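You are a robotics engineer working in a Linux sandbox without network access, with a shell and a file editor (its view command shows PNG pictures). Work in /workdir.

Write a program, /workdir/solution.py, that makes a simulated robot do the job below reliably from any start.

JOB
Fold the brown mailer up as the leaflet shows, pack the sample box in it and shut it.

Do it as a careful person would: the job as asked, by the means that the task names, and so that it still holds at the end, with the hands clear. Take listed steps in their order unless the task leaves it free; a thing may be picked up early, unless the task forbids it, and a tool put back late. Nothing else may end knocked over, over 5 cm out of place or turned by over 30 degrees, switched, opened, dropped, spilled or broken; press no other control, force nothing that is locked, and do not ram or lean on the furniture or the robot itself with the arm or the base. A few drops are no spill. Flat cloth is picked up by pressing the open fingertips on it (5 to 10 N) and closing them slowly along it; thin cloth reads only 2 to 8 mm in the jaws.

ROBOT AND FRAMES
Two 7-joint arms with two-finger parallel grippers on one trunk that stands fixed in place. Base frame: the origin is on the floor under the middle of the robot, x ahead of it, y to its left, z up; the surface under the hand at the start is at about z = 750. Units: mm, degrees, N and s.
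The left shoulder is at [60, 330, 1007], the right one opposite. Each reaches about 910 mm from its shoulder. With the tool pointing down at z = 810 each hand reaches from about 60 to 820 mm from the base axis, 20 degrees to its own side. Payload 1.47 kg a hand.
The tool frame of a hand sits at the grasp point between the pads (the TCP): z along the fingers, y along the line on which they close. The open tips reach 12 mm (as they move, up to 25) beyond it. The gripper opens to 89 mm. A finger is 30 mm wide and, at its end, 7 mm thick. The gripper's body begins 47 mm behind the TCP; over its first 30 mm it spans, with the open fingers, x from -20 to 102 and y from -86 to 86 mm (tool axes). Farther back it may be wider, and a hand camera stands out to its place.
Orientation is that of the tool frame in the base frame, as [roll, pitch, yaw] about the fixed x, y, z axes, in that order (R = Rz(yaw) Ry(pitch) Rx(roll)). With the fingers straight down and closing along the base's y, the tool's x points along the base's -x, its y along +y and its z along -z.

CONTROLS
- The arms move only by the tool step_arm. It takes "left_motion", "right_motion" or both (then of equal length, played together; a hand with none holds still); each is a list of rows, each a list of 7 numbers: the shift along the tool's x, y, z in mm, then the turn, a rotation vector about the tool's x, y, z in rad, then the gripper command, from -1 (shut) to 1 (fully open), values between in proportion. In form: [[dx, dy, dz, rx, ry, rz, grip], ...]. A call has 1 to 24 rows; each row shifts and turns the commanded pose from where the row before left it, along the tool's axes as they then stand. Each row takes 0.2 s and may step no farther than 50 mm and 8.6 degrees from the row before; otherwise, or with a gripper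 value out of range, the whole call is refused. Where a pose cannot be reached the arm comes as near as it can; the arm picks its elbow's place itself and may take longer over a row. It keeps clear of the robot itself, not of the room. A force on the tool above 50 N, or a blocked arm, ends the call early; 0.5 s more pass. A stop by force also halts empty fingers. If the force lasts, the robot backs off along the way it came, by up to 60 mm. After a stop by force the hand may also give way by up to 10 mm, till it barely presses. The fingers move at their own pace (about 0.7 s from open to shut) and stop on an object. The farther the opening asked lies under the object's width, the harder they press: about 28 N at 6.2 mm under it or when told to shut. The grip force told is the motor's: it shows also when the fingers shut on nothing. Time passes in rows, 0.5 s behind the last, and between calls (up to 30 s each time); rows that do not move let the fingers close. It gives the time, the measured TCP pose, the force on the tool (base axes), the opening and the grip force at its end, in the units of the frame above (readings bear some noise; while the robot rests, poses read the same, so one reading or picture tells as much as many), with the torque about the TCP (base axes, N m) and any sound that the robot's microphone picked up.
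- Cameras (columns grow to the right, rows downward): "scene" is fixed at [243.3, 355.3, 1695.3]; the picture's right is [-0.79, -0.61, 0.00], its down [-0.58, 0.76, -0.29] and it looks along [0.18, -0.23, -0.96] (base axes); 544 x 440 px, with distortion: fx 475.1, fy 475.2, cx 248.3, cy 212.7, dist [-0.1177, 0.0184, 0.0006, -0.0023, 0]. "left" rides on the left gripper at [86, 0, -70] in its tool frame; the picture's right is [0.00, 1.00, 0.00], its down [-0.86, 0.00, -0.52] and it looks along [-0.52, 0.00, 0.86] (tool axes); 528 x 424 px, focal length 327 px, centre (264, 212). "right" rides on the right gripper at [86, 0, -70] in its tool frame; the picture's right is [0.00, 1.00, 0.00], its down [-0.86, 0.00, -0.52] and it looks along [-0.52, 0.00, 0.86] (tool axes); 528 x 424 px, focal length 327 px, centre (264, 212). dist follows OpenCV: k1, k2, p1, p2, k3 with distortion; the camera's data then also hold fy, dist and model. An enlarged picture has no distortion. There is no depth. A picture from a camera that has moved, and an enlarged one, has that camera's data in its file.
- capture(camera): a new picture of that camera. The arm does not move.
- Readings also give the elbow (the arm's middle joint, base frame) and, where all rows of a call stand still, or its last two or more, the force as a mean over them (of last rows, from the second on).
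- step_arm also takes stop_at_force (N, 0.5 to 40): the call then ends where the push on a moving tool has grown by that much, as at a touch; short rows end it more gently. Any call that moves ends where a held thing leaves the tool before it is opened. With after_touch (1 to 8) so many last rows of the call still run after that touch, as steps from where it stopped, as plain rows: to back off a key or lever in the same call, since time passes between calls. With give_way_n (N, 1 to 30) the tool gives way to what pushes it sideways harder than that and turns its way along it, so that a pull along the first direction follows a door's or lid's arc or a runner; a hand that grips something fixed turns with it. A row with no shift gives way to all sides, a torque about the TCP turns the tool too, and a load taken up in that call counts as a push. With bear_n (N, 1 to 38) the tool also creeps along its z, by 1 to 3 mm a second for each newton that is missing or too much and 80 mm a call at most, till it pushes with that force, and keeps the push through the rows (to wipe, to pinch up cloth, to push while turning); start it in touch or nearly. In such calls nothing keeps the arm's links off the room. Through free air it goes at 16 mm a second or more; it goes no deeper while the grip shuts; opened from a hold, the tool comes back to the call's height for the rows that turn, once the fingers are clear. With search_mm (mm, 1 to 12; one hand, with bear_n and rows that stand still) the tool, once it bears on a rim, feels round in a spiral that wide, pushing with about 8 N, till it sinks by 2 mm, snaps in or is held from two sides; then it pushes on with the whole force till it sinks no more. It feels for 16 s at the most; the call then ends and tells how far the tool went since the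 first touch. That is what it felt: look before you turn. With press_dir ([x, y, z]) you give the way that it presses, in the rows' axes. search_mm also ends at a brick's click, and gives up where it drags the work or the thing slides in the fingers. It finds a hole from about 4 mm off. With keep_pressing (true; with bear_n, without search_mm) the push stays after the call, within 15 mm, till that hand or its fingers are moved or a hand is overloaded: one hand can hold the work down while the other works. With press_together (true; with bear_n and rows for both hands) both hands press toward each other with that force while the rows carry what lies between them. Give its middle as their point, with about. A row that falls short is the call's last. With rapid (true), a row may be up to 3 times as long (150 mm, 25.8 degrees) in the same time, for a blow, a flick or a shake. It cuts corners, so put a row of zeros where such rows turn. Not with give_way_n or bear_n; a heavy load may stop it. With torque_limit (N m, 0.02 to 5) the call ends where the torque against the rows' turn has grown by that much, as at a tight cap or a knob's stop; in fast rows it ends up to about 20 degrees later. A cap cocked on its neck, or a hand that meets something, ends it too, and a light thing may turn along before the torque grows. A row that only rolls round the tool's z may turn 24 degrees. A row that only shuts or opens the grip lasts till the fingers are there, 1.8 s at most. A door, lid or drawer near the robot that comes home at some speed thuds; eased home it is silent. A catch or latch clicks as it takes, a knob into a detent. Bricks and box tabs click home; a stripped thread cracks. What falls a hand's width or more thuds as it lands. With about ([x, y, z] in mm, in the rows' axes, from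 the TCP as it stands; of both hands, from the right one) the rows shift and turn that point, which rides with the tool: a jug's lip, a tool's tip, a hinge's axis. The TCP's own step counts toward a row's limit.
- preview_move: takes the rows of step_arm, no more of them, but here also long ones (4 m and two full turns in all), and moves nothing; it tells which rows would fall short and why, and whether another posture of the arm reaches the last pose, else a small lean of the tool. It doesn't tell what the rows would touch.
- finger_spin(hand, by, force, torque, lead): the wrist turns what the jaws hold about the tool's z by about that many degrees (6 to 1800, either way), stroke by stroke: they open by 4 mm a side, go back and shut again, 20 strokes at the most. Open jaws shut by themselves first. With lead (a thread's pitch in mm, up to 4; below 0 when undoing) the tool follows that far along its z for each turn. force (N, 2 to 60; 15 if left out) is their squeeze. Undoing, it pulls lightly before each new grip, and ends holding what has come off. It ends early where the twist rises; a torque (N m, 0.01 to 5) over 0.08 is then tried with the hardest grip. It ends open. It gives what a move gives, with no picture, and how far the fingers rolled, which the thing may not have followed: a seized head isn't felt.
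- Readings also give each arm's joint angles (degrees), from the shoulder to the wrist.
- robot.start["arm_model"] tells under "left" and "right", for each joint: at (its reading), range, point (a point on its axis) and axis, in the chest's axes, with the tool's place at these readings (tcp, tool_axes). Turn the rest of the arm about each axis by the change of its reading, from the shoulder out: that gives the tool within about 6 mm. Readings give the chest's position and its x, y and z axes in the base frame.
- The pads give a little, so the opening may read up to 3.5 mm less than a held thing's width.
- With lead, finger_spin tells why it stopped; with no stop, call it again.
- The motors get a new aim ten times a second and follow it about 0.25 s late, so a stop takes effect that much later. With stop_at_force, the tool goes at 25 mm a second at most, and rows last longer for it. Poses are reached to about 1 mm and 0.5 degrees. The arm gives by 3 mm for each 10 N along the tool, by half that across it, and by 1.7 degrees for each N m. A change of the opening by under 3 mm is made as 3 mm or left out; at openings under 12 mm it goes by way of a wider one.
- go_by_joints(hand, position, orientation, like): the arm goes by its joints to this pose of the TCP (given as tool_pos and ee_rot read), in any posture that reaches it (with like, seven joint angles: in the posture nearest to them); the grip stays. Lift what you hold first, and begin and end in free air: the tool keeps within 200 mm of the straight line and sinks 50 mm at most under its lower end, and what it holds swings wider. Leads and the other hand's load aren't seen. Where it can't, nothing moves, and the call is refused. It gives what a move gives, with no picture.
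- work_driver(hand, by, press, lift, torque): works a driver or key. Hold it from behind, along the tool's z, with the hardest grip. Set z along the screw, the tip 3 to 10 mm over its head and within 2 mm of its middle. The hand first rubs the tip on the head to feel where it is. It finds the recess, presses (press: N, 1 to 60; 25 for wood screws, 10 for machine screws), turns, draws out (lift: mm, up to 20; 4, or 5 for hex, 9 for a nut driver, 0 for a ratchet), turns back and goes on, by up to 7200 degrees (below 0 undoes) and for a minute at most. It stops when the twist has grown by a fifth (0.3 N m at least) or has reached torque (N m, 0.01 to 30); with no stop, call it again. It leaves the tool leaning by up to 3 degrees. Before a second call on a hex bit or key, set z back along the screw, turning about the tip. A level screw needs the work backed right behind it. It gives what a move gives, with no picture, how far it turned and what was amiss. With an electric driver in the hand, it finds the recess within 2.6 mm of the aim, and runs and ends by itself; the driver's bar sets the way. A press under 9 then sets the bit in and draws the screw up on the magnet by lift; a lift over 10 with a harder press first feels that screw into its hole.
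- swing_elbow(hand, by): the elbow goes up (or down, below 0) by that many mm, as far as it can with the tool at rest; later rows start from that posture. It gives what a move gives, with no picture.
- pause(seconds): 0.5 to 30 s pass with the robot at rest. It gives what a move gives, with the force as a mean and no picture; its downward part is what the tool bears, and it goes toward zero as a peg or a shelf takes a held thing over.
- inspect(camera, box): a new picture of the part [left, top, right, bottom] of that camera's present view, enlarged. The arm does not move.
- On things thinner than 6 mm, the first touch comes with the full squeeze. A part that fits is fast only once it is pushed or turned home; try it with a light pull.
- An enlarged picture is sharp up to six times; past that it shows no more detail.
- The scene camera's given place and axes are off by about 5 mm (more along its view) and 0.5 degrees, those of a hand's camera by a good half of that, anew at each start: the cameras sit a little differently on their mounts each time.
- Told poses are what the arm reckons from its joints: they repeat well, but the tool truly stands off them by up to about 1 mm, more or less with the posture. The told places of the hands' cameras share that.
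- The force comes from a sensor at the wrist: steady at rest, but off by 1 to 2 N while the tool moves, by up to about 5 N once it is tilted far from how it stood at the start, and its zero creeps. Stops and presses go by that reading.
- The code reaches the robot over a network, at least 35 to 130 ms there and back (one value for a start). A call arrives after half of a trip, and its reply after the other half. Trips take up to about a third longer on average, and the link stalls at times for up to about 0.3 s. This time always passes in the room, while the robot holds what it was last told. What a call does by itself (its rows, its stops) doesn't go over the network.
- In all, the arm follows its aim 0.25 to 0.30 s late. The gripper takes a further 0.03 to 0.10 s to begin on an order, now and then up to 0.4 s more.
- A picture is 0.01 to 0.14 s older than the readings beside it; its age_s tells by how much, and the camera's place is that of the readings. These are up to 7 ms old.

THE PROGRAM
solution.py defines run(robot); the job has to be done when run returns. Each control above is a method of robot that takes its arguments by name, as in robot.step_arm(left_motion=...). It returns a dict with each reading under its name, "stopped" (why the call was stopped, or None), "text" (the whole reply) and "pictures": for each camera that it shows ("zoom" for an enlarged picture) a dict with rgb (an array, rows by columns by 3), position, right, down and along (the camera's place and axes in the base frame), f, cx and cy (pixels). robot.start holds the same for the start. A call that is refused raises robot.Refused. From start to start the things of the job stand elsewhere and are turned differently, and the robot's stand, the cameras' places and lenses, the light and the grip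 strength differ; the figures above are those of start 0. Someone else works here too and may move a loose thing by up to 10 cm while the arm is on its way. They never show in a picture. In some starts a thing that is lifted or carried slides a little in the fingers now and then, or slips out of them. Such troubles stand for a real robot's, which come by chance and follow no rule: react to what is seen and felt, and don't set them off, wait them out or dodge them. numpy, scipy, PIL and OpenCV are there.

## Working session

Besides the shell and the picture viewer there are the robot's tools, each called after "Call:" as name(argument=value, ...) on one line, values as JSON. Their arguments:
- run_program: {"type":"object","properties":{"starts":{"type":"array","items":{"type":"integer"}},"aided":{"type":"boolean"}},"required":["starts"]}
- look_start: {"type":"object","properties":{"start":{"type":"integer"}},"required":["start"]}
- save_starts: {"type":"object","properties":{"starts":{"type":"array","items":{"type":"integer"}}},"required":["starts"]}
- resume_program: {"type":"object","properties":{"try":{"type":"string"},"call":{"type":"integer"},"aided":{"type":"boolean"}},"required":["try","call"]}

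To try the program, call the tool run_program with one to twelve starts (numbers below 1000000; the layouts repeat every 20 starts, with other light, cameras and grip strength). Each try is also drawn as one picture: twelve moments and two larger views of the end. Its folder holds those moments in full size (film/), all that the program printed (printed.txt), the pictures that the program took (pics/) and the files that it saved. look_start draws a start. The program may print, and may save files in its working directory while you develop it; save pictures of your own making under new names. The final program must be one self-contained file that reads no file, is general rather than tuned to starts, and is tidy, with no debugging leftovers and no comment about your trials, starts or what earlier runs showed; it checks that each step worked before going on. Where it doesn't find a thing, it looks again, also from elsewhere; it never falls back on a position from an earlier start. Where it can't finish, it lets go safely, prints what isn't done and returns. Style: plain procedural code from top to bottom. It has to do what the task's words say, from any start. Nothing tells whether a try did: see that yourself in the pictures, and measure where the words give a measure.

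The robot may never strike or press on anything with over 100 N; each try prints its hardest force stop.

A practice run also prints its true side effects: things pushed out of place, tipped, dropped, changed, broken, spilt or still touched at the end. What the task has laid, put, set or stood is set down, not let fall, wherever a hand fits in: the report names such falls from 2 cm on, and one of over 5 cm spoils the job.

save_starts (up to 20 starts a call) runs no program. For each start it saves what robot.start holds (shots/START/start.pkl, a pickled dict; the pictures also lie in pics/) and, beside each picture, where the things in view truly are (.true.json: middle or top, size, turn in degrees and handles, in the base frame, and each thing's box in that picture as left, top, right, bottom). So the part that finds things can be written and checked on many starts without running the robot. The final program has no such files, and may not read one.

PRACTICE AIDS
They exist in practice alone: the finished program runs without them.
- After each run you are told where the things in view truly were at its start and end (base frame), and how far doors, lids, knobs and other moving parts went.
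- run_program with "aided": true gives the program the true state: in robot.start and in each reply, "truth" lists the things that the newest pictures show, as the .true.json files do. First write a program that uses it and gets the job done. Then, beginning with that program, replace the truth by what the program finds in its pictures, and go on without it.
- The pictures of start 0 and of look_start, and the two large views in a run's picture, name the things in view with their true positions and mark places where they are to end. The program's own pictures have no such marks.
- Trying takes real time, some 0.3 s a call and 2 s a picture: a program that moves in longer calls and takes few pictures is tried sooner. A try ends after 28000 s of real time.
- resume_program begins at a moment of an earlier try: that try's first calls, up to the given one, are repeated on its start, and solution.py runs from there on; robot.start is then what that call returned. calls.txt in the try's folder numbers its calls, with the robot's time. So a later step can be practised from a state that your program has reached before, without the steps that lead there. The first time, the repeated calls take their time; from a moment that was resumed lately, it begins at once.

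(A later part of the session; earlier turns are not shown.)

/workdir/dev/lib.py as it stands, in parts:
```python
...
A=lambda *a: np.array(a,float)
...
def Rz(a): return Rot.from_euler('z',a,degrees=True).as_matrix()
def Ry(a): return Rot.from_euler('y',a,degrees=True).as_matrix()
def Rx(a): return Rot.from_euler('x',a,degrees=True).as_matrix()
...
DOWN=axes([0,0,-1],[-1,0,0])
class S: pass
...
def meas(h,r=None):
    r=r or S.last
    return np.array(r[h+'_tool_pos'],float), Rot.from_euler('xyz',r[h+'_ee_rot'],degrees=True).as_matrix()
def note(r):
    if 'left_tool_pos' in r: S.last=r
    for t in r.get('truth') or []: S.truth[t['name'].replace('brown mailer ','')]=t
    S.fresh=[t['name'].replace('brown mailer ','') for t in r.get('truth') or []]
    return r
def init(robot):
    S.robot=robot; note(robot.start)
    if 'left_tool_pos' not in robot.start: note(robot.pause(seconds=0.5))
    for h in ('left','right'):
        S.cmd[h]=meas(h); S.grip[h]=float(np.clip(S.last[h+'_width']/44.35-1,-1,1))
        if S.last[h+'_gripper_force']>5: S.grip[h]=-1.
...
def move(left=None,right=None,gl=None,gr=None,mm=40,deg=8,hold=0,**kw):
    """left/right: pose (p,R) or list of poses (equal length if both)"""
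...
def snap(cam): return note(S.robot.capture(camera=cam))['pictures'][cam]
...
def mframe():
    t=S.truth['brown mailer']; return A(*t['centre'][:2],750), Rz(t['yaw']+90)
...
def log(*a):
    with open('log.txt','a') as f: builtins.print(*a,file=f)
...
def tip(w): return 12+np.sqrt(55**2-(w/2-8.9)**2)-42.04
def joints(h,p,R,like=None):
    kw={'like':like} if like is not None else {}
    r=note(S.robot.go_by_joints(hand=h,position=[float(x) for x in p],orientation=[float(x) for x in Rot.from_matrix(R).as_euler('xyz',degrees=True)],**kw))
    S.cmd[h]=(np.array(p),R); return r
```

View /workdir/pics/a.png

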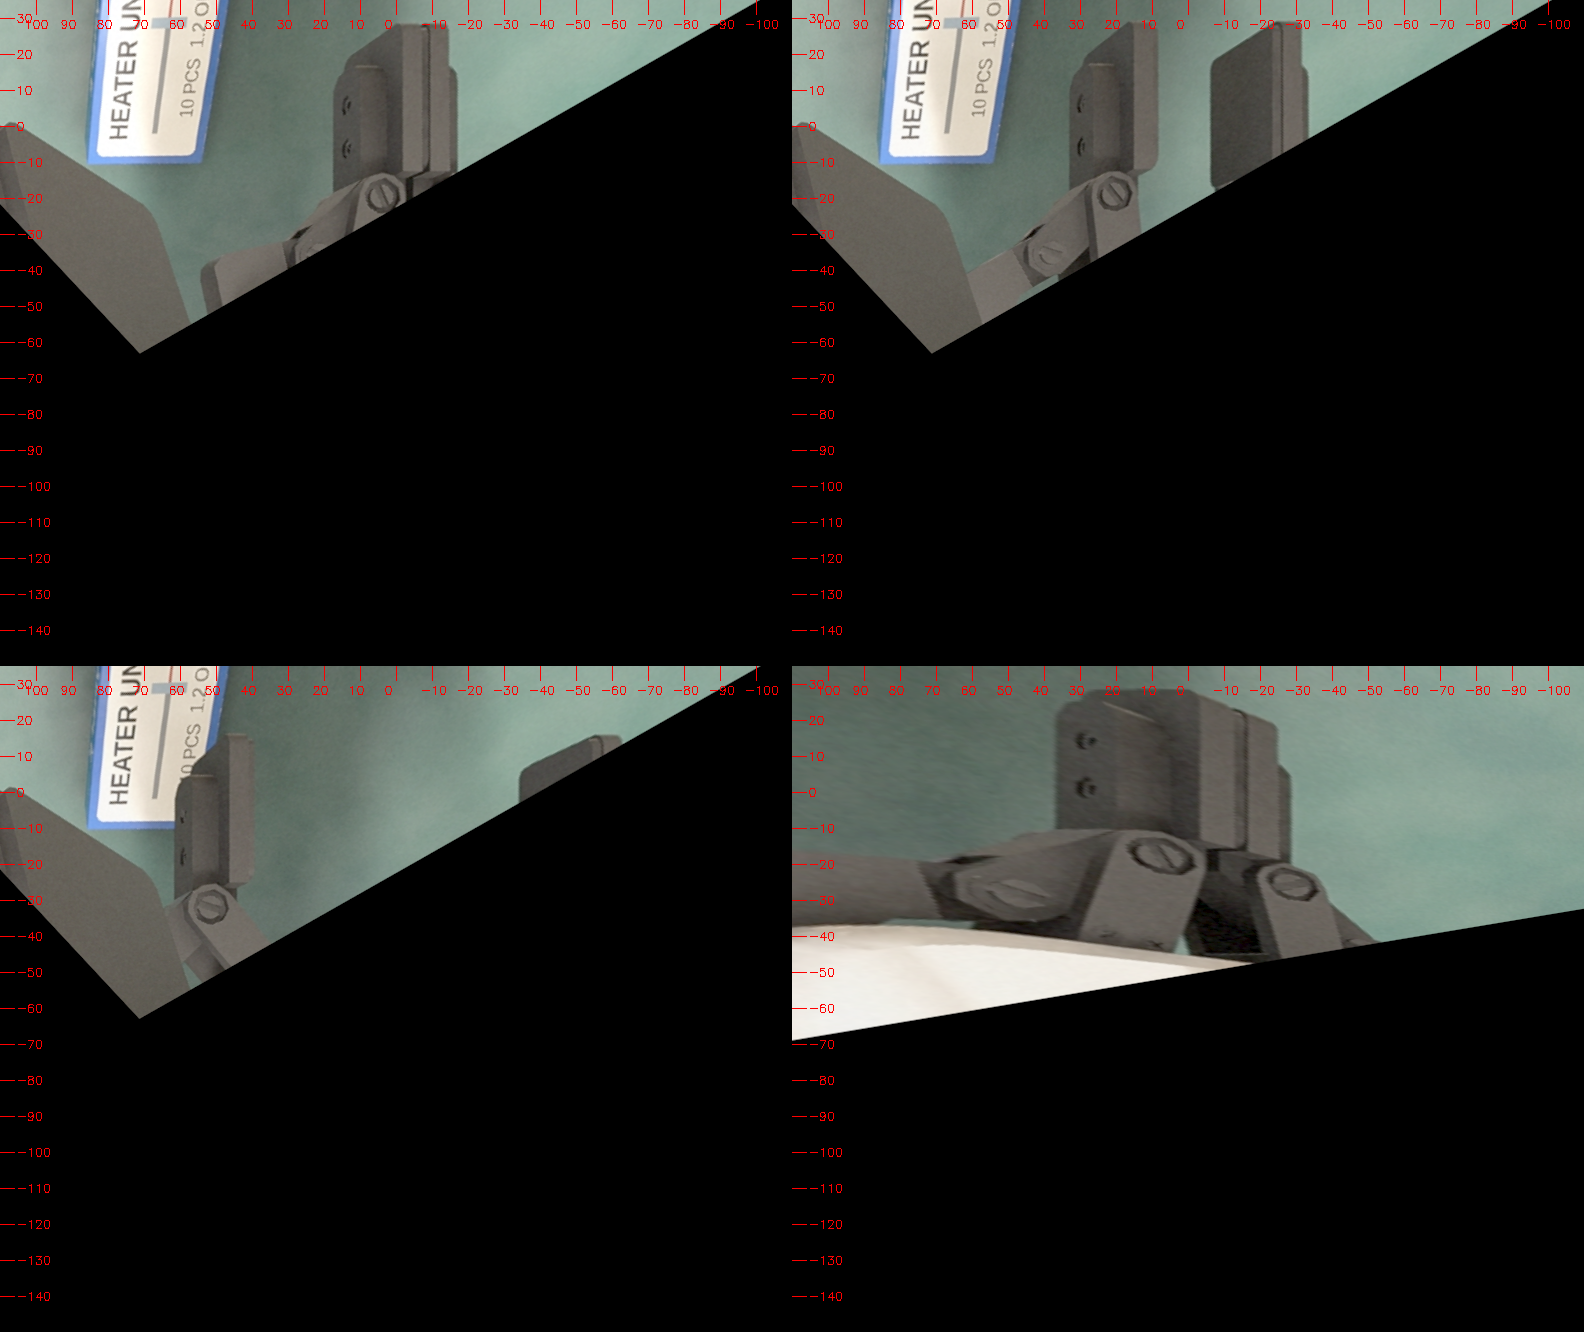

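```bash
cd /workdir
cat >> dev/lib.py <<'E'
SHORT={'front wall':'F','back wall':'B','lid':'Lid','tuck flap':'T'}
for s_,c_ in (('left','l'),('right','r')):
    for n_,k_ in (('outer wall','O'),('wall top','W'),('inner wall','I'),('front ear','FE'),('back ear','BE'),('lid wing','G')): SHORT[s_+' '+n_]=c_+k_
def status(tag='',pic=None):
    if pic: snap(pic)
    r=S.last; t=S.truth['brown mailer']
    a=' '.join(f"{v}={S.truth[k]['now']:.0f}" for k,v in SHORT.items() if k in S.fresh and abs(S.truth[k]['now'])>=1)
    f=' '.join(f"{h[0].upper()}{np.array(r.get(h+'_mean force',r[h+'_wrist_force']))}e{meas(h)[0]-S.cmd[h][0]}w{r[h+'_width']:.0f}" for h in ('left','right'))
    log(f"{tag:10s} t{r['time_s']:.0f} c{t['centre']} y{t['yaw']+90:.0f} t{t['tilt']} | {a} | {f}")
def pose(P,R,local):
    "pose that puts tool point `local` at P"
    return (np.asarray(P,float)-R@np.asarray(local,float),R)
E
cat > solution.py <<'E'
import sys; sys.path.insert(0,'/workdir/dev')
from lib import *
def run(robot):
    init(robot); O,M=mframe()
    W=lambda *p: O+M@A(*p)
    Rr=M@Rx(20)@Rz(90)@DOWN   # camera to -v
    Rl=M@Rz(-90)@DOWN  # camera to +v
    T=A(0,0,tip(0))
    joints('left',W(-20,200,250),M@Rz(-150)@DOWN)
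    joints('right',W(0,-200,250),M@Rz(150)@DOWN)
    log(S.last['text'])
    r=move(left=pose(W(-116,65,40),Rl,T),right=pose(W(-20,-70,30),Rr,T),gl=0,gr=0); log(r['text'])
    r=move(right=pose(W(-20,-70,-10),Rr,T),stop_at_force=3); status('touch'); log(meas('right')[0]+Rr@T)
    r=move(right=S.cmd['right'],hold=3,bear_n=20,keep_pressing=True); status('bear');  log(meas('right')[0]+Rr@T); log(r['text'])
    move(left=pose(W(-120,65,10),Rl,T))
    r=move(left=pose(W(-120,65,-5),Rl,T),stop_at_force=3); status('touch'); log(meas('left')[0]+Rl@T)
    move(left=pose(W(-120,65,0.3),Rl,T),hold=2);  status('at')
    for u in (-118,-117,-116,-115):
        move(left=pose(W(u,65,0.3),Rl,T),hold=2);  status(f'u{u}')
    for a in (3,6,10,15,20,30,45,60):
        L=51.5; c,s=np.cos(np.radians(a)),np.sin(np.radians(a))
        move(left=pose(W(-56.5-L*c-7,65,0.3+L*s*(1 if a<20 else .9)),Rl,T),hold=2,mm=3);  status(f'a{a}','scene' if a in(10,45) else None)
    for u in (-75,-65):
        move(left=pose(W(u,65,40),Rl,T),hold=2,mm=5);  status(f'u{u}')
    status('x','scene')
    move(left=pose(W(-130,65,40),Rl,T),hold=2,mm=10);  status('rel','scene')
    for i in range(3): note(robot.pause(seconds=5)); status('wait')
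E
```

```text
(no output)
```

Call:
run_program(starts=[2], aided=true)

```text
start 2: the program ran to its end; ended at 57 s after 30 calls; force stops 0; side effects: pk mailer is still touched; picture: runs/005_start2/film.png
truly, at the start (base frame, mm): brown mailer middle [349.0, 30.0, 751.0], turned -91.0 degrees; sample box middle [508.0, -224.0, 763.0], turned 160.0 degrees; brown mailer inside top [353.0, 30.0, 753.0], turned -91.0 degrees; brown mailer left back ear middle [432.0, 149.0, 751.0], turned to 0.0 degrees (shut 90.0, open 0.0); brown mailer left lid wing middle [516.0, 134.0, 751.0], turned to 0.0 degrees (shut 90.0, open 0.0); brown mailer left outer wall middle [350.0, 155.0, 751.0], turned to -0.0 degrees (shut 90.0, open 0.0); brown mailer left wall top middle [351.0, 185.0, 751.0], turned to 0.0 degrees (shut 90.0, open 0.0); brown mailer left inner wall middle [351.0, 214.0, 751.0], turned to 0.0 degrees (shut 90.0, open 0.0); brown mailer back wall middle [432.0, 29.0, 751.0], turned to -0.0 degrees (shut 90.0, open 0.0); brown mailer lid middle [514.0, 28.0, 751.0], turned to -0.0 degrees (shut 90.0, open 0.0); brown mailer left front ear middle [268.0, 150.0, 751.0], turned to -0.0 degrees (shut 90.0, open 0.0); brown mailer right inner wall middle [347.0, -155.0, 751.0], turned to 0.0 degrees (shut 90.0, open 0.0); brown mailer tuck flap middle [591.0, 27.0, 751.0], turned to -0.0 degrees (shut 90.0, open 0.0); brown mailer right wall top middle [348.0, -125.0, 751.0], turned to 0.0 degrees (shut 90.0, open 0.0); brown mailer front wall middle [266.0, 30.0, 751.0], turned to 0.0 degrees (shut 90.0, open 0.0); brown mailer right back ear middle [430.0, -91.0, 751.0], turned to 0.0 degrees (shut 90.0, open 0.0)
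truly, at the end (base frame, mm): brown mailer middle [350.0, 30.0, 751.0], turned -90.0 degrees; sample box middle [508.0, -224.0, 763.0], turned 160.0 degrees; brown mailer inside top [354.0, 30.0, 753.0], turned -90.0 degrees; brown mailer right outer wall middle [349.0, -95.0, 752.0], turned to 0.0 degrees (shut 90.0, open 0.0); brown mailer right front ear middle [267.0, -89.0, 752.0], turned to 0.0 degrees (shut 90.0, open 0.0); brown mailer right wall top middle [348.0, -124.0, 752.0], turned to -0.0 degrees (shut 90.0, open 0.0); brown mailer left front ear middle [269.0, 151.0, 752.0], turned to -0.0 degrees (shut 90.0, open 0.0); brown mailer front wall middle [267.0, 31.0, 752.0], turned to 0.0 degrees (shut 90.0, open 0.0); brown mailer right inner wall middle [348.0, -154.0, 752.0], turned to -0.0 degrees (shut 90.0, open 0.0); brown mailer right back ear middle [430.0, -90.0, 752.0], turned to 0.0 degrees (shut 90.0, open 0.0); brown mailer back wall middle [433.0, 30.0, 752.0], turned to 0.0 degrees (shut 90.0, open 0.0); brown mailer left outer wall middle [351.0, 155.0, 752.0], turned to -0.0 degrees (shut 90.0, open 0.0); brown mailer left wall top middle [351.0, 185.0, 752.0], turned to -0.0 degrees (shut 90.0, open 0.0); brown mailer left inner wall middle [351.0, 215.0, 752.0], turned to -0.0 degrees (shut 90.0, open 0.0); brown mailer right lid wing middle [515.0, -77.0, 751.0], turned to 0.0 degrees (shut 90.0, open 0.0); brown mailer lid middle [514.0, 29.0, 752.0], turned to -0.0 degrees (shut 90.0, open 0.0)
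truly, parts that move: brown mailer left back ear turns from 90 (shut) to 0 (open) degrees: 0 at the start, 0 to 0 on the way, -0 at the end; brown mailer left lid wing turns from 90 (shut) to 0 (open) degrees: 0 at the start, 0 to 0 on the way, -0 at the end; brown mailer left outer wall turns from 90 (shut) to 0 (open) degrees: -0 at the start, -0 to -0 on the way, -0 at the end; brown mailer left wall top turns from 90 (shut) to 0 (open) degrees: 0 at the start, 0 to 0 on the way, -0 at the end; brown mailer left inner wall turns from 90 (shut) to 0 (open) degrees: 0 at the start, 0 to 0 on the way, -0 at the end; brown mailer back wall turns from 90 (shut) to 0 (open) degrees: -0 at the start, -0 to -0 on the way, 0 at the end; brown mailer lid turns from 90 (shut) to 0 (open) degrees: -0 at the start, -0 to -0 on the way, -0 at the end; brown mailer left front ear turns from 90 (shut) to 0 (open) degrees: -0 at the start, -0 to -0 on the way, -0 at the end
```

```bash
cd /workdir; d=$(ls -d runs/* | tail -1); grep -vE "^(chest|time_s|left_(w|f|g|e)|right_(w|f|g|e))" $d/log.txt | cut -c1-220
```

```text
left_tool_pos: [332.4, 230.4, 1000.0]
left_joint angles: [-55.5, -69.0, 47.3, 139.8, 43.7, 97.7, 2.1]
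right_tool_pos: [345.9, -170.2, 999.6]
right_joint angles: [-45.1, -58.1, 51.7, 135.1, 41.6, 89.9, 19.5]
left_tool_pos: [233.6, 97.3, 814.5]
left_joint angles: [-5.0, -35.9, 65.4, 160.7, 46.4, 47.0, 108.9]
right_tool_pos: [327.0, -48.5, 802.5]
right_joint angles: [-46.2, -63.5, 85.9, 149.1, 92.3, 75.0, 71.6]
left joints allow a turn about the tool's z of: [320.0, -80.0]
right joints allow a turn about the tool's z of: [100.0, -240.0]
   stopped: stopped in row 1 (right hand): the force on the tool changed by as much as was asked; the commanded pose now lies on the row's line, as far along as the tool got
touch      t13 c[349.0, 30.0, 751.0] y-1 t0 |  | L[ 0.  -0.1  0.3]e[-0.7  0.1  0.1]w0 R[ 0.1 -0.3  0.5]e[0. 0. 0.]w0
[328.2 -39.5 757.5]
bear       t14 c[349.0, 30.0, 751.0] y-1 t0 |  | L[ 0.1 -0.1  0.2]e[-1.   0.1  0.2]w0 R[-5.  -4.5 16.5]e[0. 0. 0.]w0
[328.2 -39.4 757.2]
left_tool_pos: [233.2, 97.1, 814.4]
left_mean force: [0.13, -0.13, 0.23]
left_joint angles: [-4.9, -35.9, 65.3, 160.8, 46.6, 46.9, 108.6]
right_tool_pos: [328.1, -47.7, 780.0]
right_mean force: [-4.97, -4.47, 16.53]
right_still pressing with: 20
right_joint angles: [-48.5, -63.2, 90.9, 148.7, 96.1, 72.7, 69.8]
right joints allow a turn about the tool's z of: [100.0, -240.0]
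touch      t16 c[349.0, 30.0, 751.0] y-1 t0 |  | L[0.2 0.2 0.1]e[-1.1  0.6  0.7]w0 R[-5.7 -5.  19.5]e[0.1 0.1 0. ]w0
[229.1  97.7 745.7]
at         t18 c[349.0, 30.0, 751.0] y-1 t0 |  | L[0.  0.  0.1]e[-0.7  0.   0.3]w0 R[-5.4 -5.1 19.4]e[0.1 0.1 0. ]w0
u-118      t19 c[349.0, 30.0, 751.0] y-1 t0 |  | L[0.2 0.1 0.1]e[-0.8  0.1  0.4]w0 R[-5.4 -5.  19.4]e[0.2 0.1 0. ]w0
u-117      t20 c[349.0, 30.0, 751.0] y-1 t0 |  | L[-0.  -0.1  0.1]e[-1.3  0.8  0.5]w0 R[-5.3 -5.  19.3]e[0.2 0.2 0. ]w0
u-116      t21 c[349.0, 30.0, 751.0] y-1 t0 |  | L[ 0.1 -0.2  0.1]e[-1.1  0.5  0.4]w0 R[-5.2 -4.9 19.3]e[0.2 0.2 0. ]w0
u-115      t22 c[349.0, 30.0, 751.0] y-1 t0 |  | L[-0.2  0.6  1. ]e[-0.9  0.1  1.3]w0 R[-5.1 -4.8 19.3]e[0.3 0.2 0. ]w0
a3         t24 c[349.0, 30.0, 751.0] y-1 t0 |  | L[-0.1  0.   0.1]e[-1.   0.2  0.4]w0 R[-5.  -4.8 19.2]e[0.3 0.3 0. ]w0
a6         t25 c[349.0, 30.0, 751.0] y-1 t0 |  | L[ 0.2 -0.1  0.1]e[-0.9  0.7  0.3]w0 R[-5.  -4.7 19.2]e[0.3 0.3 0. ]w0
a10        t26 c[349.0, 30.0, 751.0] y-1 t0 |  | L[0.1 0.  0.1]e[-0.4  0.5  0.1]w0 R[-4.8 -4.7 19.2]e[0.4 0.3 0. ]w0
a15        t28 c[349.0, 30.0, 751.0] y-1 t0 |  | L[ 0.2 -0.1  0. ]e[-0.4  0.3  0. ]w0 R[-4.8 -4.7 19.1]e[0.4 0.4 0. ]w0
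a20        t29 c[349.0, 30.0, 751.0] y-1 t0 |  | L[ 0.  -0.   0.1]e[-0.7  0.1  0. ]w0 R[-4.7 -4.6 19.1]e[0.4 0.4 0. ]w0
a30        t31 c[349.0, 30.0, 751.0] y-1 t0 |  | L[ 0.1 -0.   0. ]e[-0.7  0.4  0.5]w0 R[-4.6 -4.5 19.1]e[0.5 0.4 0. ]w0
a45        t33 c[349.0, 30.0, 751.0] y-1 t0 |  | L[ 0.1 -0.   0.2]e[-1.1  0.2  0.2]w0 R[-4.5 -4.4 19. ]e[0.5 0.5 0. ]w0
a60        t35 c[349.0, 30.0, 751.0] y0 t0 |  | L[ 0.  -0.1  0. ]e[-1.   0.6  0.3]w0 R[-4.3 -4.4 19. ]e[ 0.6  0.8 -0.2]w0
u-75       t36 c[349.0, 30.0, 751.0] y0 t0 |  | L[ 0.2 -0.2 -0.1]e[-0.7 -0.3 -0. ]w0 R[-4.3 -4.3 18.9]e[ 0.6  0.9 -0.2]w0
u-65       t38 c[349.0, 30.0, 751.0] y0 t0 |  | L[ 0.2 -0.1  0. ]e[-0.9 -0.   0.3]w0 R[-4.2 -4.3 18.9]e[ 0.6  0.9 -0.2]w0
x          t38 c[349.0, 30.0, 751.0] y0 t0 |  | L[ 0.2 -0.1  0. ]e[-0.9 -0.   0.3]w0 R[-4.2 -4.3 18.9]e[ 0.6  0.9 -0.2]w0
rel        t40 c[350.0, 30.0, 751.0] y0 t0 |  | L[ 0.1  0.2 -0. ]e[-1.1  0.2  0.4]w0 R[-4.  -4.3 18.8]e[ 0.7  0.9 -0.2]w0
wait       t46 c[350.0, 30.0, 751.0] y0 t0 |  | L[ 0.4  0.2 -0. ]e[-1.1  0.2  0.4]w0 R[-3.9 -4.1 18.8]e[ 0.7  1.  -0.2]w0
wait       t52 c[350.0, 30.0, 751.0] y0 t0 |  | L[ 0.4  0.2 -0. ]e[-1.1  0.2  0.4]w0 R[-3.7 -4.  18.7]e[ 0.8  1.1 -0.1]w0
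wait       t57 c[350.0, 30.0, 751.0] y0 t0 |  | L[ 0.4  0.2 -0. ]e[-1.1  0.1  0.4]w0 R[-3.9 -4.2 19.2]e[ 0.9  1.2 -0.2]w0
```

```bash
cd /workdir; cat > solution.py <<'E'
import sys; sys.path.insert(0,'/workdir/dev')
from lib import *
def run(robot):
    init(robot); O,M=mframe()
    W=lambda *p: O+M@A(*p)
    L=lambda h: M.T@(meas(h)[0]+meas(h)[1]@T-O)
    Rr=M@Rx(20)@Rz(90)@DOWN   # camera to -v
    Rl=M@Rz(-90)@DOWN  # camera to +v
    T=A(0,0,tip(0))
    joints('left',W(-20,200,250),M@Rz(-130)@DOWN)
    joints('right',W(0,-200,250),M@Rz(130)@DOWN)
    r=move(left=pose(W(-122,65,40),Rl,T),right=pose(W(-10,-70,12),Rr,T),gl=0,gr=0)
    r=move(right=pose(W(-10,-70,-10),Rr,T),stop_at_force=3); status('touch'); log(L('right'))
    r=move(right=S.cmd['right'],hold=3,bear_n=25,keep_pressing=True); status('bear')
    move(left=pose(W(-122,65,6),Rl,T))
    r=move(left=pose(W(-122,65,-5),Rl,T),stop_at_force=3); status('touch'); log(L('left'))
    z=L('left')[2]
    move(left=pose(W(-122,65,z+0.5),Rl,T),hold=2);  status('at'); log(L('left'))
    move(left=pose(W(-105,65,z+0.5),Rl,T),stop_at_force=3,mm=1);  status('edge'); log(L('left'))
    u=L('left')[0]
    move(left=pose(W(u+1,65,z+0.5),Rl,T),hold=2);  status('push'); log(L('left'))
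    for a in (3,6,10,15,20,30,45,60):
        l=53.2; c,s=np.cos(np.radians(a)),np.sin(np.radians(a))
        move(left=pose(W(u+1+l*(1-c)*1.05,65,z+0.5+l*s*(1 if a<20 else .9)),Rl,T),hold=2,mm=3);  status(f'a{a}','scene' if a in(10,45) else None)
    for u in (-75,-65):
        move(left=pose(W(u,65,40),Rl,T),hold=2,mm=5);  status(f'u{u}')
    status('x','scene')
    move(left=pose(W(-130,65,40),Rl,T),hold=2,mm=10);  status('rel','scene')
    for i in range(3): note(robot.pause(seconds=5)); status('wait')
E
cat > dev/l <<'E'
#!/bin/bash
cd /workdir; d=$(ls -d runs/* | tail -1); echo $d; tail -5 $d/printed.txt | cut -c1-200; grep -v "stopped: stopped in row.*as much as was asked" $d/log.txt | cut -c1-${1:-200}
E
chmod +x dev/l
```

```text
(no output)
```

Call:
run_program(starts=[9], aided=true)

```text
start 9: the program ran to its end; ended at 56 s after 28 calls; force stops 0; side effects: pk mailer is still touched; picture: runs/006_start9/film.png
truly, at the start (base frame, mm): brown mailer middle [459.0, 78.0, 751.0], turned -111.0 degrees; sample box middle [510.0, -204.0, 763.0], turned 107.0 degrees; brown mailer inside top [463.0, 77.0, 753.0], turned -111.0 degrees; brown mailer right inner wall middle [394.0, -94.0, 751.0], turned to 0.0 degrees (shut 90.0, open 0.0); brown mailer right wall top middle [404.0, -67.0, 751.0], turned to 0.0 degrees (shut 90.0, open 0.0); brown mailer right back ear middle [493.0, -63.0, 751.0], turned to 0.0 degrees (shut 90.0, open 0.0); brown mailer right outer wall middle [415.0, -39.0, 751.0], turned to -0.0 degrees (shut 90.0, open 0.0); brown mailer right lid wing middle [576.0, -80.0, 751.0], turned to 0.0 degrees (shut 90.0, open 0.0); brown mailer right front ear middle [340.0, -5.0, 751.0], turned to -0.0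 degrees (shut 90.0, open 0.0); brown mailer front wall middle [381.0, 107.0, 751.0], turned to 0.0 degrees (shut 90.0, open 0.0); brown mailer left front ear middle [425.0, 219.0, 751.0], turned to -0.0 degrees (shut 90.0, open 0.0); brown mailer back wall middle [537.0, 49.0, 751.0], turned to -0.0 degrees (shut 90.0, open 0.0); brown mailer left outer wall middle [503.0, 195.0, 751.0], turned to -0.0 degrees (shut 90.0, open 0.0); brown mailer left wall top middle [513.0, 223.0, 751.0], turned to 0.0 degrees (shut 90.0, open 0.0); brown mailer lid middle [613.0, 20.0, 751.0], turned to -0.0 degrees (shut 90.0, open 0.0); brown mailer left inner wall middle [524.0, 250.0, 751.0], turned to 0.0 degrees (shut 90.0, open 0.0)
truly, at the end (base frame, mm): brown mailer middle [461.0, 79.0, 751.0], turned -111.0 degrees; sample box middle [510.0, -204.0, 763.0], turned 107.0 degrees; brown mailer inside top [464.0, 78.0, 753.0], turned -111.0 degrees; brown mailer right outer wall middle [416.0, -38.0, 752.0], turned to 0.1 degrees (shut 90.0, open 0.0); brown mailer right wall top middle [406.0, -66.0, 752.0], turned to -0.0 degrees (shut 90.0, open 0.0); brown mailer right front ear middle [342.0, -4.0, 752.0], turned to 0.0 degrees (shut 90.0, open 0.0); brown mailer left front ear middle [426.0, 220.0, 752.0], turned to -0.0 degrees (shut 90.0, open 0.0); brown mailer front wall middle [383.0, 109.0, 752.0], turned to 0.8 degrees (shut 90.0, open 0.0); brown mailer right back ear middle [495.0, -61.0, 752.0], turned to 0.0 degrees (shut 90.0, open 0.0); brown mailer right inner wall middle [395.0, -93.0, 752.0], turned to -0.0 degrees (shut 90.0, open 0.0); brown mailer back wall middle [538.0, 50.0, 752.0], turned to 0.0 degrees (shut 90.0, open 0.0); brown mailer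 left outer wall middle [505.0, 196.0, 752.0], turned to -0.0 degrees (shut 90.0, open 0.0); brown mailer left wall top middle [515.0, 224.0, 752.0], turned to -0.0 degrees (shut 90.0, open 0.0); brown mailer right lid wing middle [578.0, -79.0, 751.0], turned to 0.0 degrees (shut 90.0, open 0.0); brown mailer left inner wall middle [526.0, 252.0, 752.0], turned to -0.0 degrees (shut 90.0, open 0.0); brown mailer lid middle [614.0, 21.0, 752.0], turned to -0.0 degrees (shut 90.0, open 0.0)
truly, parts that move: brown mailer right inner wall turns from 90 (shut) to 0 (open) degrees: 0 at the start, 0 to 0 on the way, -0 at the end; brown mailer right wall top turns from 90 (shut) to 0 (open) degrees: 0 at the start, 0 to 0 on the way, -0 at the end; brown mailer right back ear turns from 90 (shut) to 0 (open) degrees: 0 at the start, 0 to 0 on the way, 0 at the end; brown mailer right outer wall turns from 90 (shut) to 0 (open) degrees: -0 at the start, -0 to 0.1 on the way, 0.1 at the end; brown mailer right lid wing turns from 90 (shut) to 0 (open) degrees: 0 at the start, 0 to 0 on the way, 0 at the end; brown mailer right front ear turns from 90 (shut) to 0 (open) degrees: -0 at the start, -0 to -0 on the way, 0 at the end; brown mailer front wall turns from 90 (shut) to 0 (open) degrees: 0 at the start, 0 to 0.8 on the way, 0.8 at the end; brown mailer left front ear turns from 90 (shut) to 0 (open) degrees: -0 at the start, -0 to -0 on the way, -0 at the end
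```

```bash
/workdir/dev/l
```

```text
runs/006_start9
touch      t12 c[459.0, 78.0, 751.0] y-21 t0 |  | L[ 0.4 -0.3  0. ]e[0.1 0.6 0.4]w0 R[ 0.5 -0.1  1.3]e[0. 0. 0.]w0
[ -9.1 -70.6   7.9]
bear       t14 c[459.0, 78.0, 751.0] y-21 t0 |  | L[ 0.2 -0.4  0. ]e[-0.3  0.4  0.6]w0 R[-7.2 -5.8 18. ]e[0. 0. 0.]w0
touch      t16 c[459.0, 78.0, 751.0] y-21 t0 |  | L[-0.4 -0.1  0.6]e[0. 0. 0.]w0 R[-8.8 -7.  23. ]e[0.2 0.1 0. ]w0
[-122.8   65.2   -0. ]
at         t17 c[459.0, 78.0, 751.0] y-21 t0 |  | L[ 0.1 -0.3 -0.1]e[-0.5  0.5 -0.3]w0 R[-8.8 -7.  23.1]e[0.2 0.2 0. ]w0
[-122.7   65.3    0.2]
edge       t20 c[459.0, 78.0, 751.0] y-21 t0 |  | L[-0.4  0.3 -0.1]e[0. 0. 0.]w0 R[-8.4 -6.8 22.9]e[0.4 0.3 0. ]w0
[-116.4   65.     0.4]
push       t21 c[459.0, 78.0, 751.0] y-21 t0 |  | L[-1.7  1.5  0.2]e[-0.5  0.3 -0.2]w0 R[-8.1 -6.8 22.8]e[0.5 0.3 0.1]w0
[-116.    65.1    0.3]
a3         t22 c[459.0, 78.0, 751.0] y-21 t0 |  | L[-0.3  0.2 -0.1]e[ 1.  -0.2  0.1]w0 R[-7.9 -6.6 22.7]e[0.5 0.4 0.1]w0
a6         t24 c[459.0, 78.0, 751.0] y-21 t0 |  | L[ 0.1 -0.2  0.2]e[0.6 0.1 0.2]w0 R[-7.8 -6.6 22.7]e[0.7 0.5 0.2]w0
a10        t25 c[460.0, 78.0, 751.0] y-21 t0 |  | L[-0.1 -0.2 -0. ]e[ 0.7 -0.2  0.1]w0 R[-7.5 -6.4 22.5]e[0.8 0.5 0.2]w0
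a15        t27 c[460.0, 78.0, 751.0] y-21 t0 |  | L[-0.1 -0.4 -0.2]e[ 0.8 -0.2  0.3]w0 R[-7.3 -6.3 22.5]e[0.9 0.6 0.2]w0
a20        t28 c[460.0, 79.0, 751.0] y-21 t0 |  | L[-0.  -0.2 -0.3]e[ 0.2  0.6 -0.1]w0 R[-7.2 -6.3 22.4]e[0.9 0.6 0.2]w0
a30        t30 c[460.0, 79.0, 751.0] y-21 t0 |  | L[ 0.1 -0.1 -0.1]e[ 1.   0.2 -0. ]w0 R[-6.9 -6.1 22.3]e[1.  0.7 0.2]w0
a45        t32 c[460.0, 79.0, 751.0] y-21 t0 |  | L[ 0.1 -0.2 -0.2]e[0.7 0.2 0. ]w0 R[-6.7 -6.  22.2]e[1.1 0.8 0.2]w0
a60        t34 c[460.0, 79.0, 751.0] y-21 t0 |  | L[ 0.1 -0.3 -0.3]e[ 0.7 -0.  -0.2]w0 R[-6.5 -5.9 22.1]e[1.2 0.8 0.2]w0
u-75       t36 c[460.0, 79.0, 751.0] y-21 t0 |  | L[-0.1 -0.1  0. ]e[0.4 0.  0.1]w0 R[-6.3 -5.8 22. ]e[1.2 0.9 0.2]w0
u-65       t37 c[460.0, 79.0, 751.0] y-21 t0 |  | L[-0.  -0.2  0.1]e[ 0.8 -0.1 -0.1]w0 R[-6.3 -5.7 22.7]e[1.3 0.8 0.3]w0
x          t37 c[460.0, 79.0, 751.0] y-21 t0 |  | L[-0.  -0.2  0.1]e[ 0.8 -0.1 -0.1]w0 R[-6.3 -5.7 22.7]e[1.3 0.8 0.3]w0
rel        t40 c[460.0, 79.0, 751.0] y-21 t0 |  | L[ 0.1 -0.  -0.3]e[ 0.2  0.2 -0.1]w0 R[-5.9 -5.4 23.6]e[1.4 0.9 0.3]w0
wait       t45 c[460.0, 79.0, 751.0] y-21 t0 |  | L[ 0.1 -0.1 -0.2]e[ 0.3  0.2 -0.1]w0 R[-5.6 -5.3 23.5]e[1.5 1.1 0.3]w0
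wait       t51 c[460.0, 79.0, 751.0] y-21 t0 |  | L[ 0.2 -0.1 -0.1]e[ 0.3  0.2 -0.1]w0 R[-5.2 -5.  23.3]e[1.7 1.2 0.3]w0
wait       t56 c[461.0, 79.0, 751.0] y-21 t0 |  | L[ 0.2 -0.2 -0.1]e[ 0.3  0.2 -0.1]w0 R[-4.7 -4.8 23.2]e[1.8 1.3 0.3]w0
```

```bash
cd /workdir; cat > solution.py <<'E'
import sys; sys.path.insert(0,'/workdir/dev')
from lib import *
def run(robot):
    init(robot); O,M=mframe()
    W=lambda *p: O+M@A(*p)
    L=lambda h: M.T@(meas(h)[0]+meas(h)[1]@T-O)
    Rr=M@Rx(15)@Rz(90)@DOWN   # camera to -v
    Rl=M@Rz(-90)@DOWN  # camera to +v
    T=A(0,0,tip(0))
    joints('left',W(-20,200,250),M@Rz(-130)@DOWN)
    joints('right',W(0,-200,250),M@Rz(130)@DOWN)
    r=move(left=pose(W(-122,65,40),Rl,T),right=pose(W(-10,-70,12),Rr,T),gl=0,gr=0)
    r=move(right=pose(W(-10,-70,-10),Rr,T),stop_at_force=3); status('touch'); log(L('right'))
    r=move(right=S.cmd['right'],hold=3,bear_n=25,keep_pressing=True,press_dir=list(Rr.T@A(0,0,-1))); status('bear'); log(L('right'))
    move(left=pose(W(-122,65,6),Rl,T))
    r=move(left=pose(W(-122,65,-5),Rl,T),stop_at_force=3); status('touch'); log(L('left'))
    z=L('left')[2]
    move(left=pose(W(-122,65,z+0.5),Rl,T),hold=2);  status('at'); log(L('left'))
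    move(left=pose(W(-105,65,z+0.5),Rl,T),stop_at_force=3,mm=1);  status('edge'); log(L('left'))
    pd=list(Rl.T@M@A(1,0,0))
    move(left=S.cmd['left'],hold=2,bear_n=6,press_dir=pd); status('bear'); log(L('left'))
    for k in range(5):
        move(left=(S.cmd['left'][0]+A(0,0,3),Rl),mm=1,hold=2,bear_n=6 if k<2 else 3,press_dir=pd); status('up'); log(L('left'))
    status('x','scene')
    for u,z in ((-100,20),(-90,25),(-80,30),(-70,35),(-65,35),(-70,35),(-75,35),(-80,35),(-90,35),(-100,35),(-130,35)):
        move(left=pose(W(u,65,z),Rl,T),hold=2,mm=5);  status(f'u{u}')
    status('rel','scene')
    for i in range(2): note(robot.pause(seconds=5)); status('wait')
E
```

```text
(no output)
```

Call:
run_program(starts=[9], aided=true)

```text
start 9: the program ran to its end; ended at 60 s after 30 calls; force stops 1, the hardest at 50 N; side effects: pk mailer is still touched; picture: runs/007_start9/film.png
truly, at the start (base frame, mm): brown mailer middle [459.0, 78.0, 751.0], turned -111.0 degrees; sample box middle [510.0, -204.0, 763.0], turned 107.0 degrees; brown mailer inside top [463.0, 77.0, 753.0], turned -111.0 degrees; brown mailer right inner wall middle [394.0, -94.0, 751.0], turned to 0.0 degrees (shut 90.0, open 0.0); brown mailer right wall top middle [404.0, -67.0, 751.0], turned to 0.0 degrees (shut 90.0, open 0.0); brown mailer right back ear middle [493.0, -63.0, 751.0], turned to 0.0 degrees (shut 90.0, open 0.0); brown mailer right outer wall middle [415.0, -39.0, 751.0], turned to -0.0 degrees (shut 90.0, open 0.0); brown mailer right lid wing middle [576.0, -80.0, 751.0], turned to 0.0 degrees (shut 90.0, open 0.0); brown mailer right front ear middle [340.0, -5.0, 751.0], turned to -0.0 degrees (shut 90.0, open 0.0); brown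 mailer front wall middle [381.0, 107.0, 751.0], turned to 0.0 degrees (shut 90.0, open 0.0); brown mailer left front ear middle [425.0, 219.0, 751.0], turned to -0.0 degrees (shut 90.0, open 0.0); brown mailer back wall middle [537.0, 49.0, 751.0], turned to -0.0 degrees (shut 90.0, open 0.0); brown mailer left outer wall middle [503.0, 195.0, 751.0], turned to -0.0 degrees (shut 90.0, open 0.0); brown mailer left wall top middle [513.0, 223.0, 751.0], turned to 0.0 degrees (shut 90.0, open 0.0); brown mailer lid middle [613.0, 20.0, 751.0], turned to -0.0 degrees (shut 90.0, open 0.0); brown mailer left inner wall middle [524.0, 250.0, 751.0], turned to 0.0 degrees (shut 90.0, open 0.0)
truly, at the end (base frame, mm): brown mailer middle [467.0, 73.0, 751.0], turned -115.0 degrees; sample box middle [510.0, -204.0, 763.0], turned 107.0 degrees; brown mailer inside top [471.0, 71.0, 753.0], turned -115.0 degrees; brown mailer right outer wall middle [415.0, -41.0, 752.0], turned to 0.0 degrees (shut 90.0, open 0.0); brown mailer right front ear middle [343.0, -2.0, 752.0], turned to 0.0 degrees (shut 90.0, open 0.0); brown mailer right wall top middle [403.0, -68.0, 752.0], turned to -0.0 degrees (shut 90.0, open 0.0); brown mailer front wall middle [392.0, 107.0, 751.0], turned to 0.0 degrees (shut 90.0, open 0.0); brown mailer left front ear middle [443.0, 216.0, 752.0], turned to 0.0 degrees (shut 90.0, open 0.0); brown mailer right back ear middle [492.0, -70.0, 752.0], turned to 0.0 degrees (shut 90.0, open 0.0); brown mailer right inner wall middle [391.0, -95.0, 752.0], turned to -0.0 degrees (shut 90.0, open 0.0); brown mailer back wall middle [543.0, 38.0, 751.0], turned to 0.0 degrees (shut 90.0, open 0.0); brown mailer left outer wall middle [519.0, 186.0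, 751.0], turned to -0.0 degrees (shut 90.0, open 0.0); brown mailer left wall top middle [532.0, 214.0, 751.0], turned to -0.0 degrees (shut 90.0, open 0.0); brown mailer right lid wing middle [574.0, -93.0, 752.0], turned to 0.0 degrees (shut 90.0, open 0.0); brown mailer lid middle [617.0, 4.0, 751.0], turned to -0.0 degrees (shut 90.0, open 0.0); brown mailer left inner wall middle [544.0, 240.0, 751.0], turned to 0.0 degrees (shut 90.0, open 0.0)
truly, parts that move: brown mailer right inner wall turns from 90 (shut) to 0 (open) degrees: 0 at the start, 0 to 0 on the way, -0 at the end; brown mailer right wall top turns from 90 (shut) to 0 (open) degrees: 0 at the start, 0 to 0 on the way, -0 at the end; brown mailer right back ear turns from 90 (shut) to 0 (open) degrees: 0 at the start, 0 to 0 on the way, 0 at the end; brown mailer right outer wall turns from 90 (shut) to 0 (open) degrees: -0 at the start, -0 to -0 on the way, 0 at the end; brown mailer right lid wing turns from 90 (shut) to 0 (open) degrees: 0 at the start, 0 to 0 on the way, 0 at the end; brown mailer right front ear turns from 90 (shut) to 0 (open) degrees: -0 at the start, -0 to -0 on the way, 0 at the end; brown mailer front wall turns from 90 (shut) to 0 (open) degrees: 0 at the start, 0 to 0 on the way, 0 at the end; brown mailer left front ear turns from 90 (shut) to 0 (open) degrees: -0 at the start, -0 to -0 on the way, 0 at the end
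```

```bash
/workdir/dev/l
```

```text
runs/007_start9
touch      t12 c[459.0, 78.0, 751.0] y-21 t0 |  | L[0.2 0.1 0.2]e[-0.1  0.4 -0. ]w0 R[ 0.5 -0.2  0.7]e[0. 0. 0.]w0
[-10.2 -70.7   6.7]
bear       t14 c[459.0, 78.0, 751.0] y-21 t0 |  | L[ 0.1 -0.2  0. ]e[-0.3  0.5  0.4]w0 R[-7.3 -2.8 19.4]e[0. 0. 0.]w0
[-10.1 -70.4   6.1]
   stopped: stopped in row 1 (left hand): the force on the tool passed its limit at 50 N (the readings are from after the stop); the commanded pose is now the measured one
touch      t16 c[459.0, 78.0, 751.0] y-21 t0 |  | L[-0.5 -0.8  1.6]e[0. 0. 0.]w0 R[-0.4 -0.1  2.5]e[-0.1 -0.1  0.5]w0
[-122.1   65.4    0.2]
at         t17 c[459.0, 78.0, 751.0] y-21 t0 |  | L[ 0.1 -0.1  0.2]e[-0.1 -0.8 -0.6]w0 R[-0.4 -0.4  2.1]e[-0.1 -0.1  0.5]w0
[-121.9   64.2    0.1]
edge       t21 c[466.0, 73.0, 751.0] y-24 t0 |  | L[-1.   0.5  0.9]e[-0.2 -0.  -0.1]w0 R[ 0.1 -0.1  2.2]e[ 0.  -0.1  0.4]w0
[-105.3   64.9    0.6]
bear       t23 c[467.0, 73.0, 751.0] y-25 t0 |  | L[-1.6  0.5  2.7]e[0. 0. 0.]w0 R[ 0.2 -0.2  2.2]e[ 0.  -0.1  0.4]w0
[-101.    64.6    2. ]
up         t24 c[467.0, 73.0, 751.0] y-25 t0 |  | L[-0.1 -0.3 -0.1]e[0. 0. 0.]w0 R[ 0.1 -0.3  2.2]e[ 0.  -0.1  0.4]w0
[-93.6  65.2   3.3]
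up         t26 c[467.0, 73.0, 751.0] y-25 t0 |  | L[ 0.1 -0.3 -0.2]e[0. 0. 0.]w0 R[-0.  -0.4  2.2]e[ 0.  -0.1  0.4]w0
[-81.4  65.1   6.2]
up         t28 c[467.0, 73.0, 751.0] y-25 t0 |  | L[ 0.2 -0.3 -0.2]e[0. 0. 0.]w0 R[-0.  -0.3  2.2]e[ 0.  -0.1  0.4]w0
[-74.5  64.8   8.9]
up         t29 c[467.0, 73.0, 751.0] y-25 t0 |  | L[ 0.1 -0.1 -0.2]e[0. 0. 0.]w0 R[ 0.1 -0.3  2.2]e[ 0.  -0.1  0.4]w0
[-67.6  64.9  12.7]
up         t31 c[467.0, 73.0, 751.0] y-25 t0 |  | L[ 0.  -0.3  0. ]e[0. 0. 0.]w0 R[ 0.1 -0.3  2.2]e[ 0.  -0.1  0.4]w0
[-61.2  64.9  14.9]
x          t31 c[467.0, 73.0, 751.0] y-25 t0 |  | L[ 0.  -0.3  0. ]e[0. 0. 0.]w0 R[ 0.1 -0.3  2.2]e[ 0.  -0.1  0.4]w0
u-100      t34 c[467.0, 73.0, 751.0] y-25 t0 |  | L[ 0.1 -0.3 -0.3]e[-0.2  0.1 -0. ]w0 R[ 0.1 -0.3  2.2]e[ 0.  -0.1  0.4]w0
u-90       t35 c[467.0, 73.0, 751.0] y-25 t0 |  | L[ 0.2 -0.2 -0.1]e[-0.2 -0.1  0.6]w0 R[ 0.1 -0.2  2.2]e[ 0.  -0.1  0.4]w0
u-80       t37 c[467.0, 73.0, 751.0] y-25 t0 |  | L[-0.1 -0.2  0.1]e[-0.6 -0.2  0.7]w0 R[ 0.2 -0.2  2.2]e[ 0.  -0.1  0.4]w0
u-70       t39 c[467.0, 73.0, 751.0] y-25 t0 |  | L[-0.1 -0.1 -0.1]e[-0.6 -0.3  0.5]w0 R[ 0.2 -0.3  2.2]e[ 0.  -0.1  0.4]w0
u-65       t40 c[467.0, 73.0, 751.0] y-25 t0 |  | L[ 0.2 -0.3  0. ]e[-0.1  0.3  0.7]w0 R[ 0.2 -0.2  2.2]e[ 0.  -0.1  0.4]w0
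u-70       t41 c[467.0, 73.0, 751.0] y-25 t0 |  | L[ 0.1 -0.1  0. ]e[-0.8 -0.1  0.5]w0 R[ 0.2 -0.2  2.2]e[ 0.  -0.1  0.4]w0
u-75       t42 c[467.0, 73.0, 751.0] y-25 t0 |  | L[ 0.3 -0.   0.1]e[-0.3  0.4  0.7]w0 R[ 0.2 -0.2  2.2]e[ 0.  -0.1  0.4]w0
u-80       t44 c[467.0, 73.0, 751.0] y-25 t0 |  | L[ 0.2 -0.1 -0.2]e[-0.5 -0.2  0.5]w0 R[ 0.2 -0.1  2.2]e[ 0.  -0.1  0.4]w0
u-90       t45 c[467.0, 73.0, 751.0] y-25 t0 |  | L[ 0.  -0.4  0. ]e[-0.8  0.2  0.8]w0 R[ 0.2 -0.2  2.1]e[ 0.  -0.1  0.4]w0
u-100      t47 c[467.0, 73.0, 751.0] y-25 t0 |  | L[-0.  -0.4 -0.1]e[-0.2  0.1  1. ]w0 R[ 0.3 -0.2  2.2]e[ 0.  -0.1  0.4]w0
u-130      t49 c[467.0, 73.0, 751.0] y-25 t0 |  | L[ 0.1 -0.2 -0.1]e[-0.4  0.1  0.2]w0 R[ 0.3 -0.1  2.1]e[ 0.  -0.1  0.4]w0
rel        t49 c[467.0, 73.0, 751.0] y-25 t0 |  | L[ 0.1 -0.2 -0.1]e[-0.4  0.1  0.2]w0 R[ 0.3 -0.1  2.1]e[ 0.  -0.1  0.4]w0
wait       t55 c[467.0, 73.0, 751.0] y-25 t0 |  | L[ 0.1 -0.1 -0.2]e[-0.3  0.   0.2]w0 R[ 0.3 -0.1  2.2]e[ 0.  -0.1  0.4]w0
wait       t60 c[467.0, 73.0, 751.0] y-25 t0 |  | L[ 0.1 -0.2 -0.2]e[-0.3  0.   0.2]w0 R[ 0.3 -0.1  2.2]e[ 0.  -0.1  0.4]w0
```

```bash
cd /workdir
cat > solution.py <<'E'
import sys; sys.path.insert(0,'/workdir/dev')
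from lib import *
def run(robot):
    init(robot); O,M=mframe()
    W=lambda *p: O+M@A(*p)
    L=lambda h: M.T@(meas(h)[0]+meas(h)[1]@(T if h=='right' else TL)-O)
    Rr=M@Rx(15)@Rz(90)@DOWN   # camera to -v
    Rl=M@Ry(-5)@Rz(-90)@DOWN  # camera to +v
    T=A(0,0,tip(0)); TL=A(0,-44.35*np.sign(Rl[:,1]@M[:,0]),tip(88.7))
    log(M.T@Rl@TL)
    joints('left',W(-20,200,250),M@Rz(-130)@DOWN)
    joints('right',W(0,-200,250),M@Rz(130)@DOWN)
    r=move(left=pose(W(-115,65,40),Rl,TL),right=pose(W(-10,-70,10),Rr,T),gl=89,gr=0)
    r=move(right=pose(W(-10,-70,0),Rr,T),stop_at_force=3,mm=.5); status('touch'); log(L('right'))
    r=move(right=S.cmd['right'],hold=3,bear_n=25,keep_pressing=True,press_dir=list(Rr.T@A(0,0,-1))); status('bear'); log(L('right'))
    move(left=pose(W(-115,65,4),Rl,TL))
    r=move(left=pose(W(-115,65,-5),Rl,TL),stop_at_force=3,mm=.5); status('touch'); log(L('left'))
    z=L('left')[2]
    move(left=pose(W(-105,65,z),Rl,TL),stop_at_force=3,mm=.5);  status('edge'); log(L('left'))
    pd=list(Rl.T@M@A(1,0,0))
    move(left=S.cmd['left'],hold=2,bear_n=6,press_dir=pd); status('bear'); log(L('left'))
    for k in range(5):
        move(left=(S.cmd['left'][0]+A(0,0,3),Rl),mm=1,hold=2,bear_n=6 if k<2 else 3,press_dir=pd); status('up'); log(L('left'))
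    status('x','scene')
    for u,z in ((-93,20),(-83,25),(-73,30),(-63,35),(-58,35),(-63,35),(-68,35),(-73,35),(-83,35),(-93,35),(-120,35)):
        move(left=pose(W(u,65,z),Rl,TL),hold=2,mm=5);  status(f'u{u}')
    status('rel','scene')
    for i in range(2): note(robot.pause(seconds=5)); status('wait')
E
```

```text
(no output)
```

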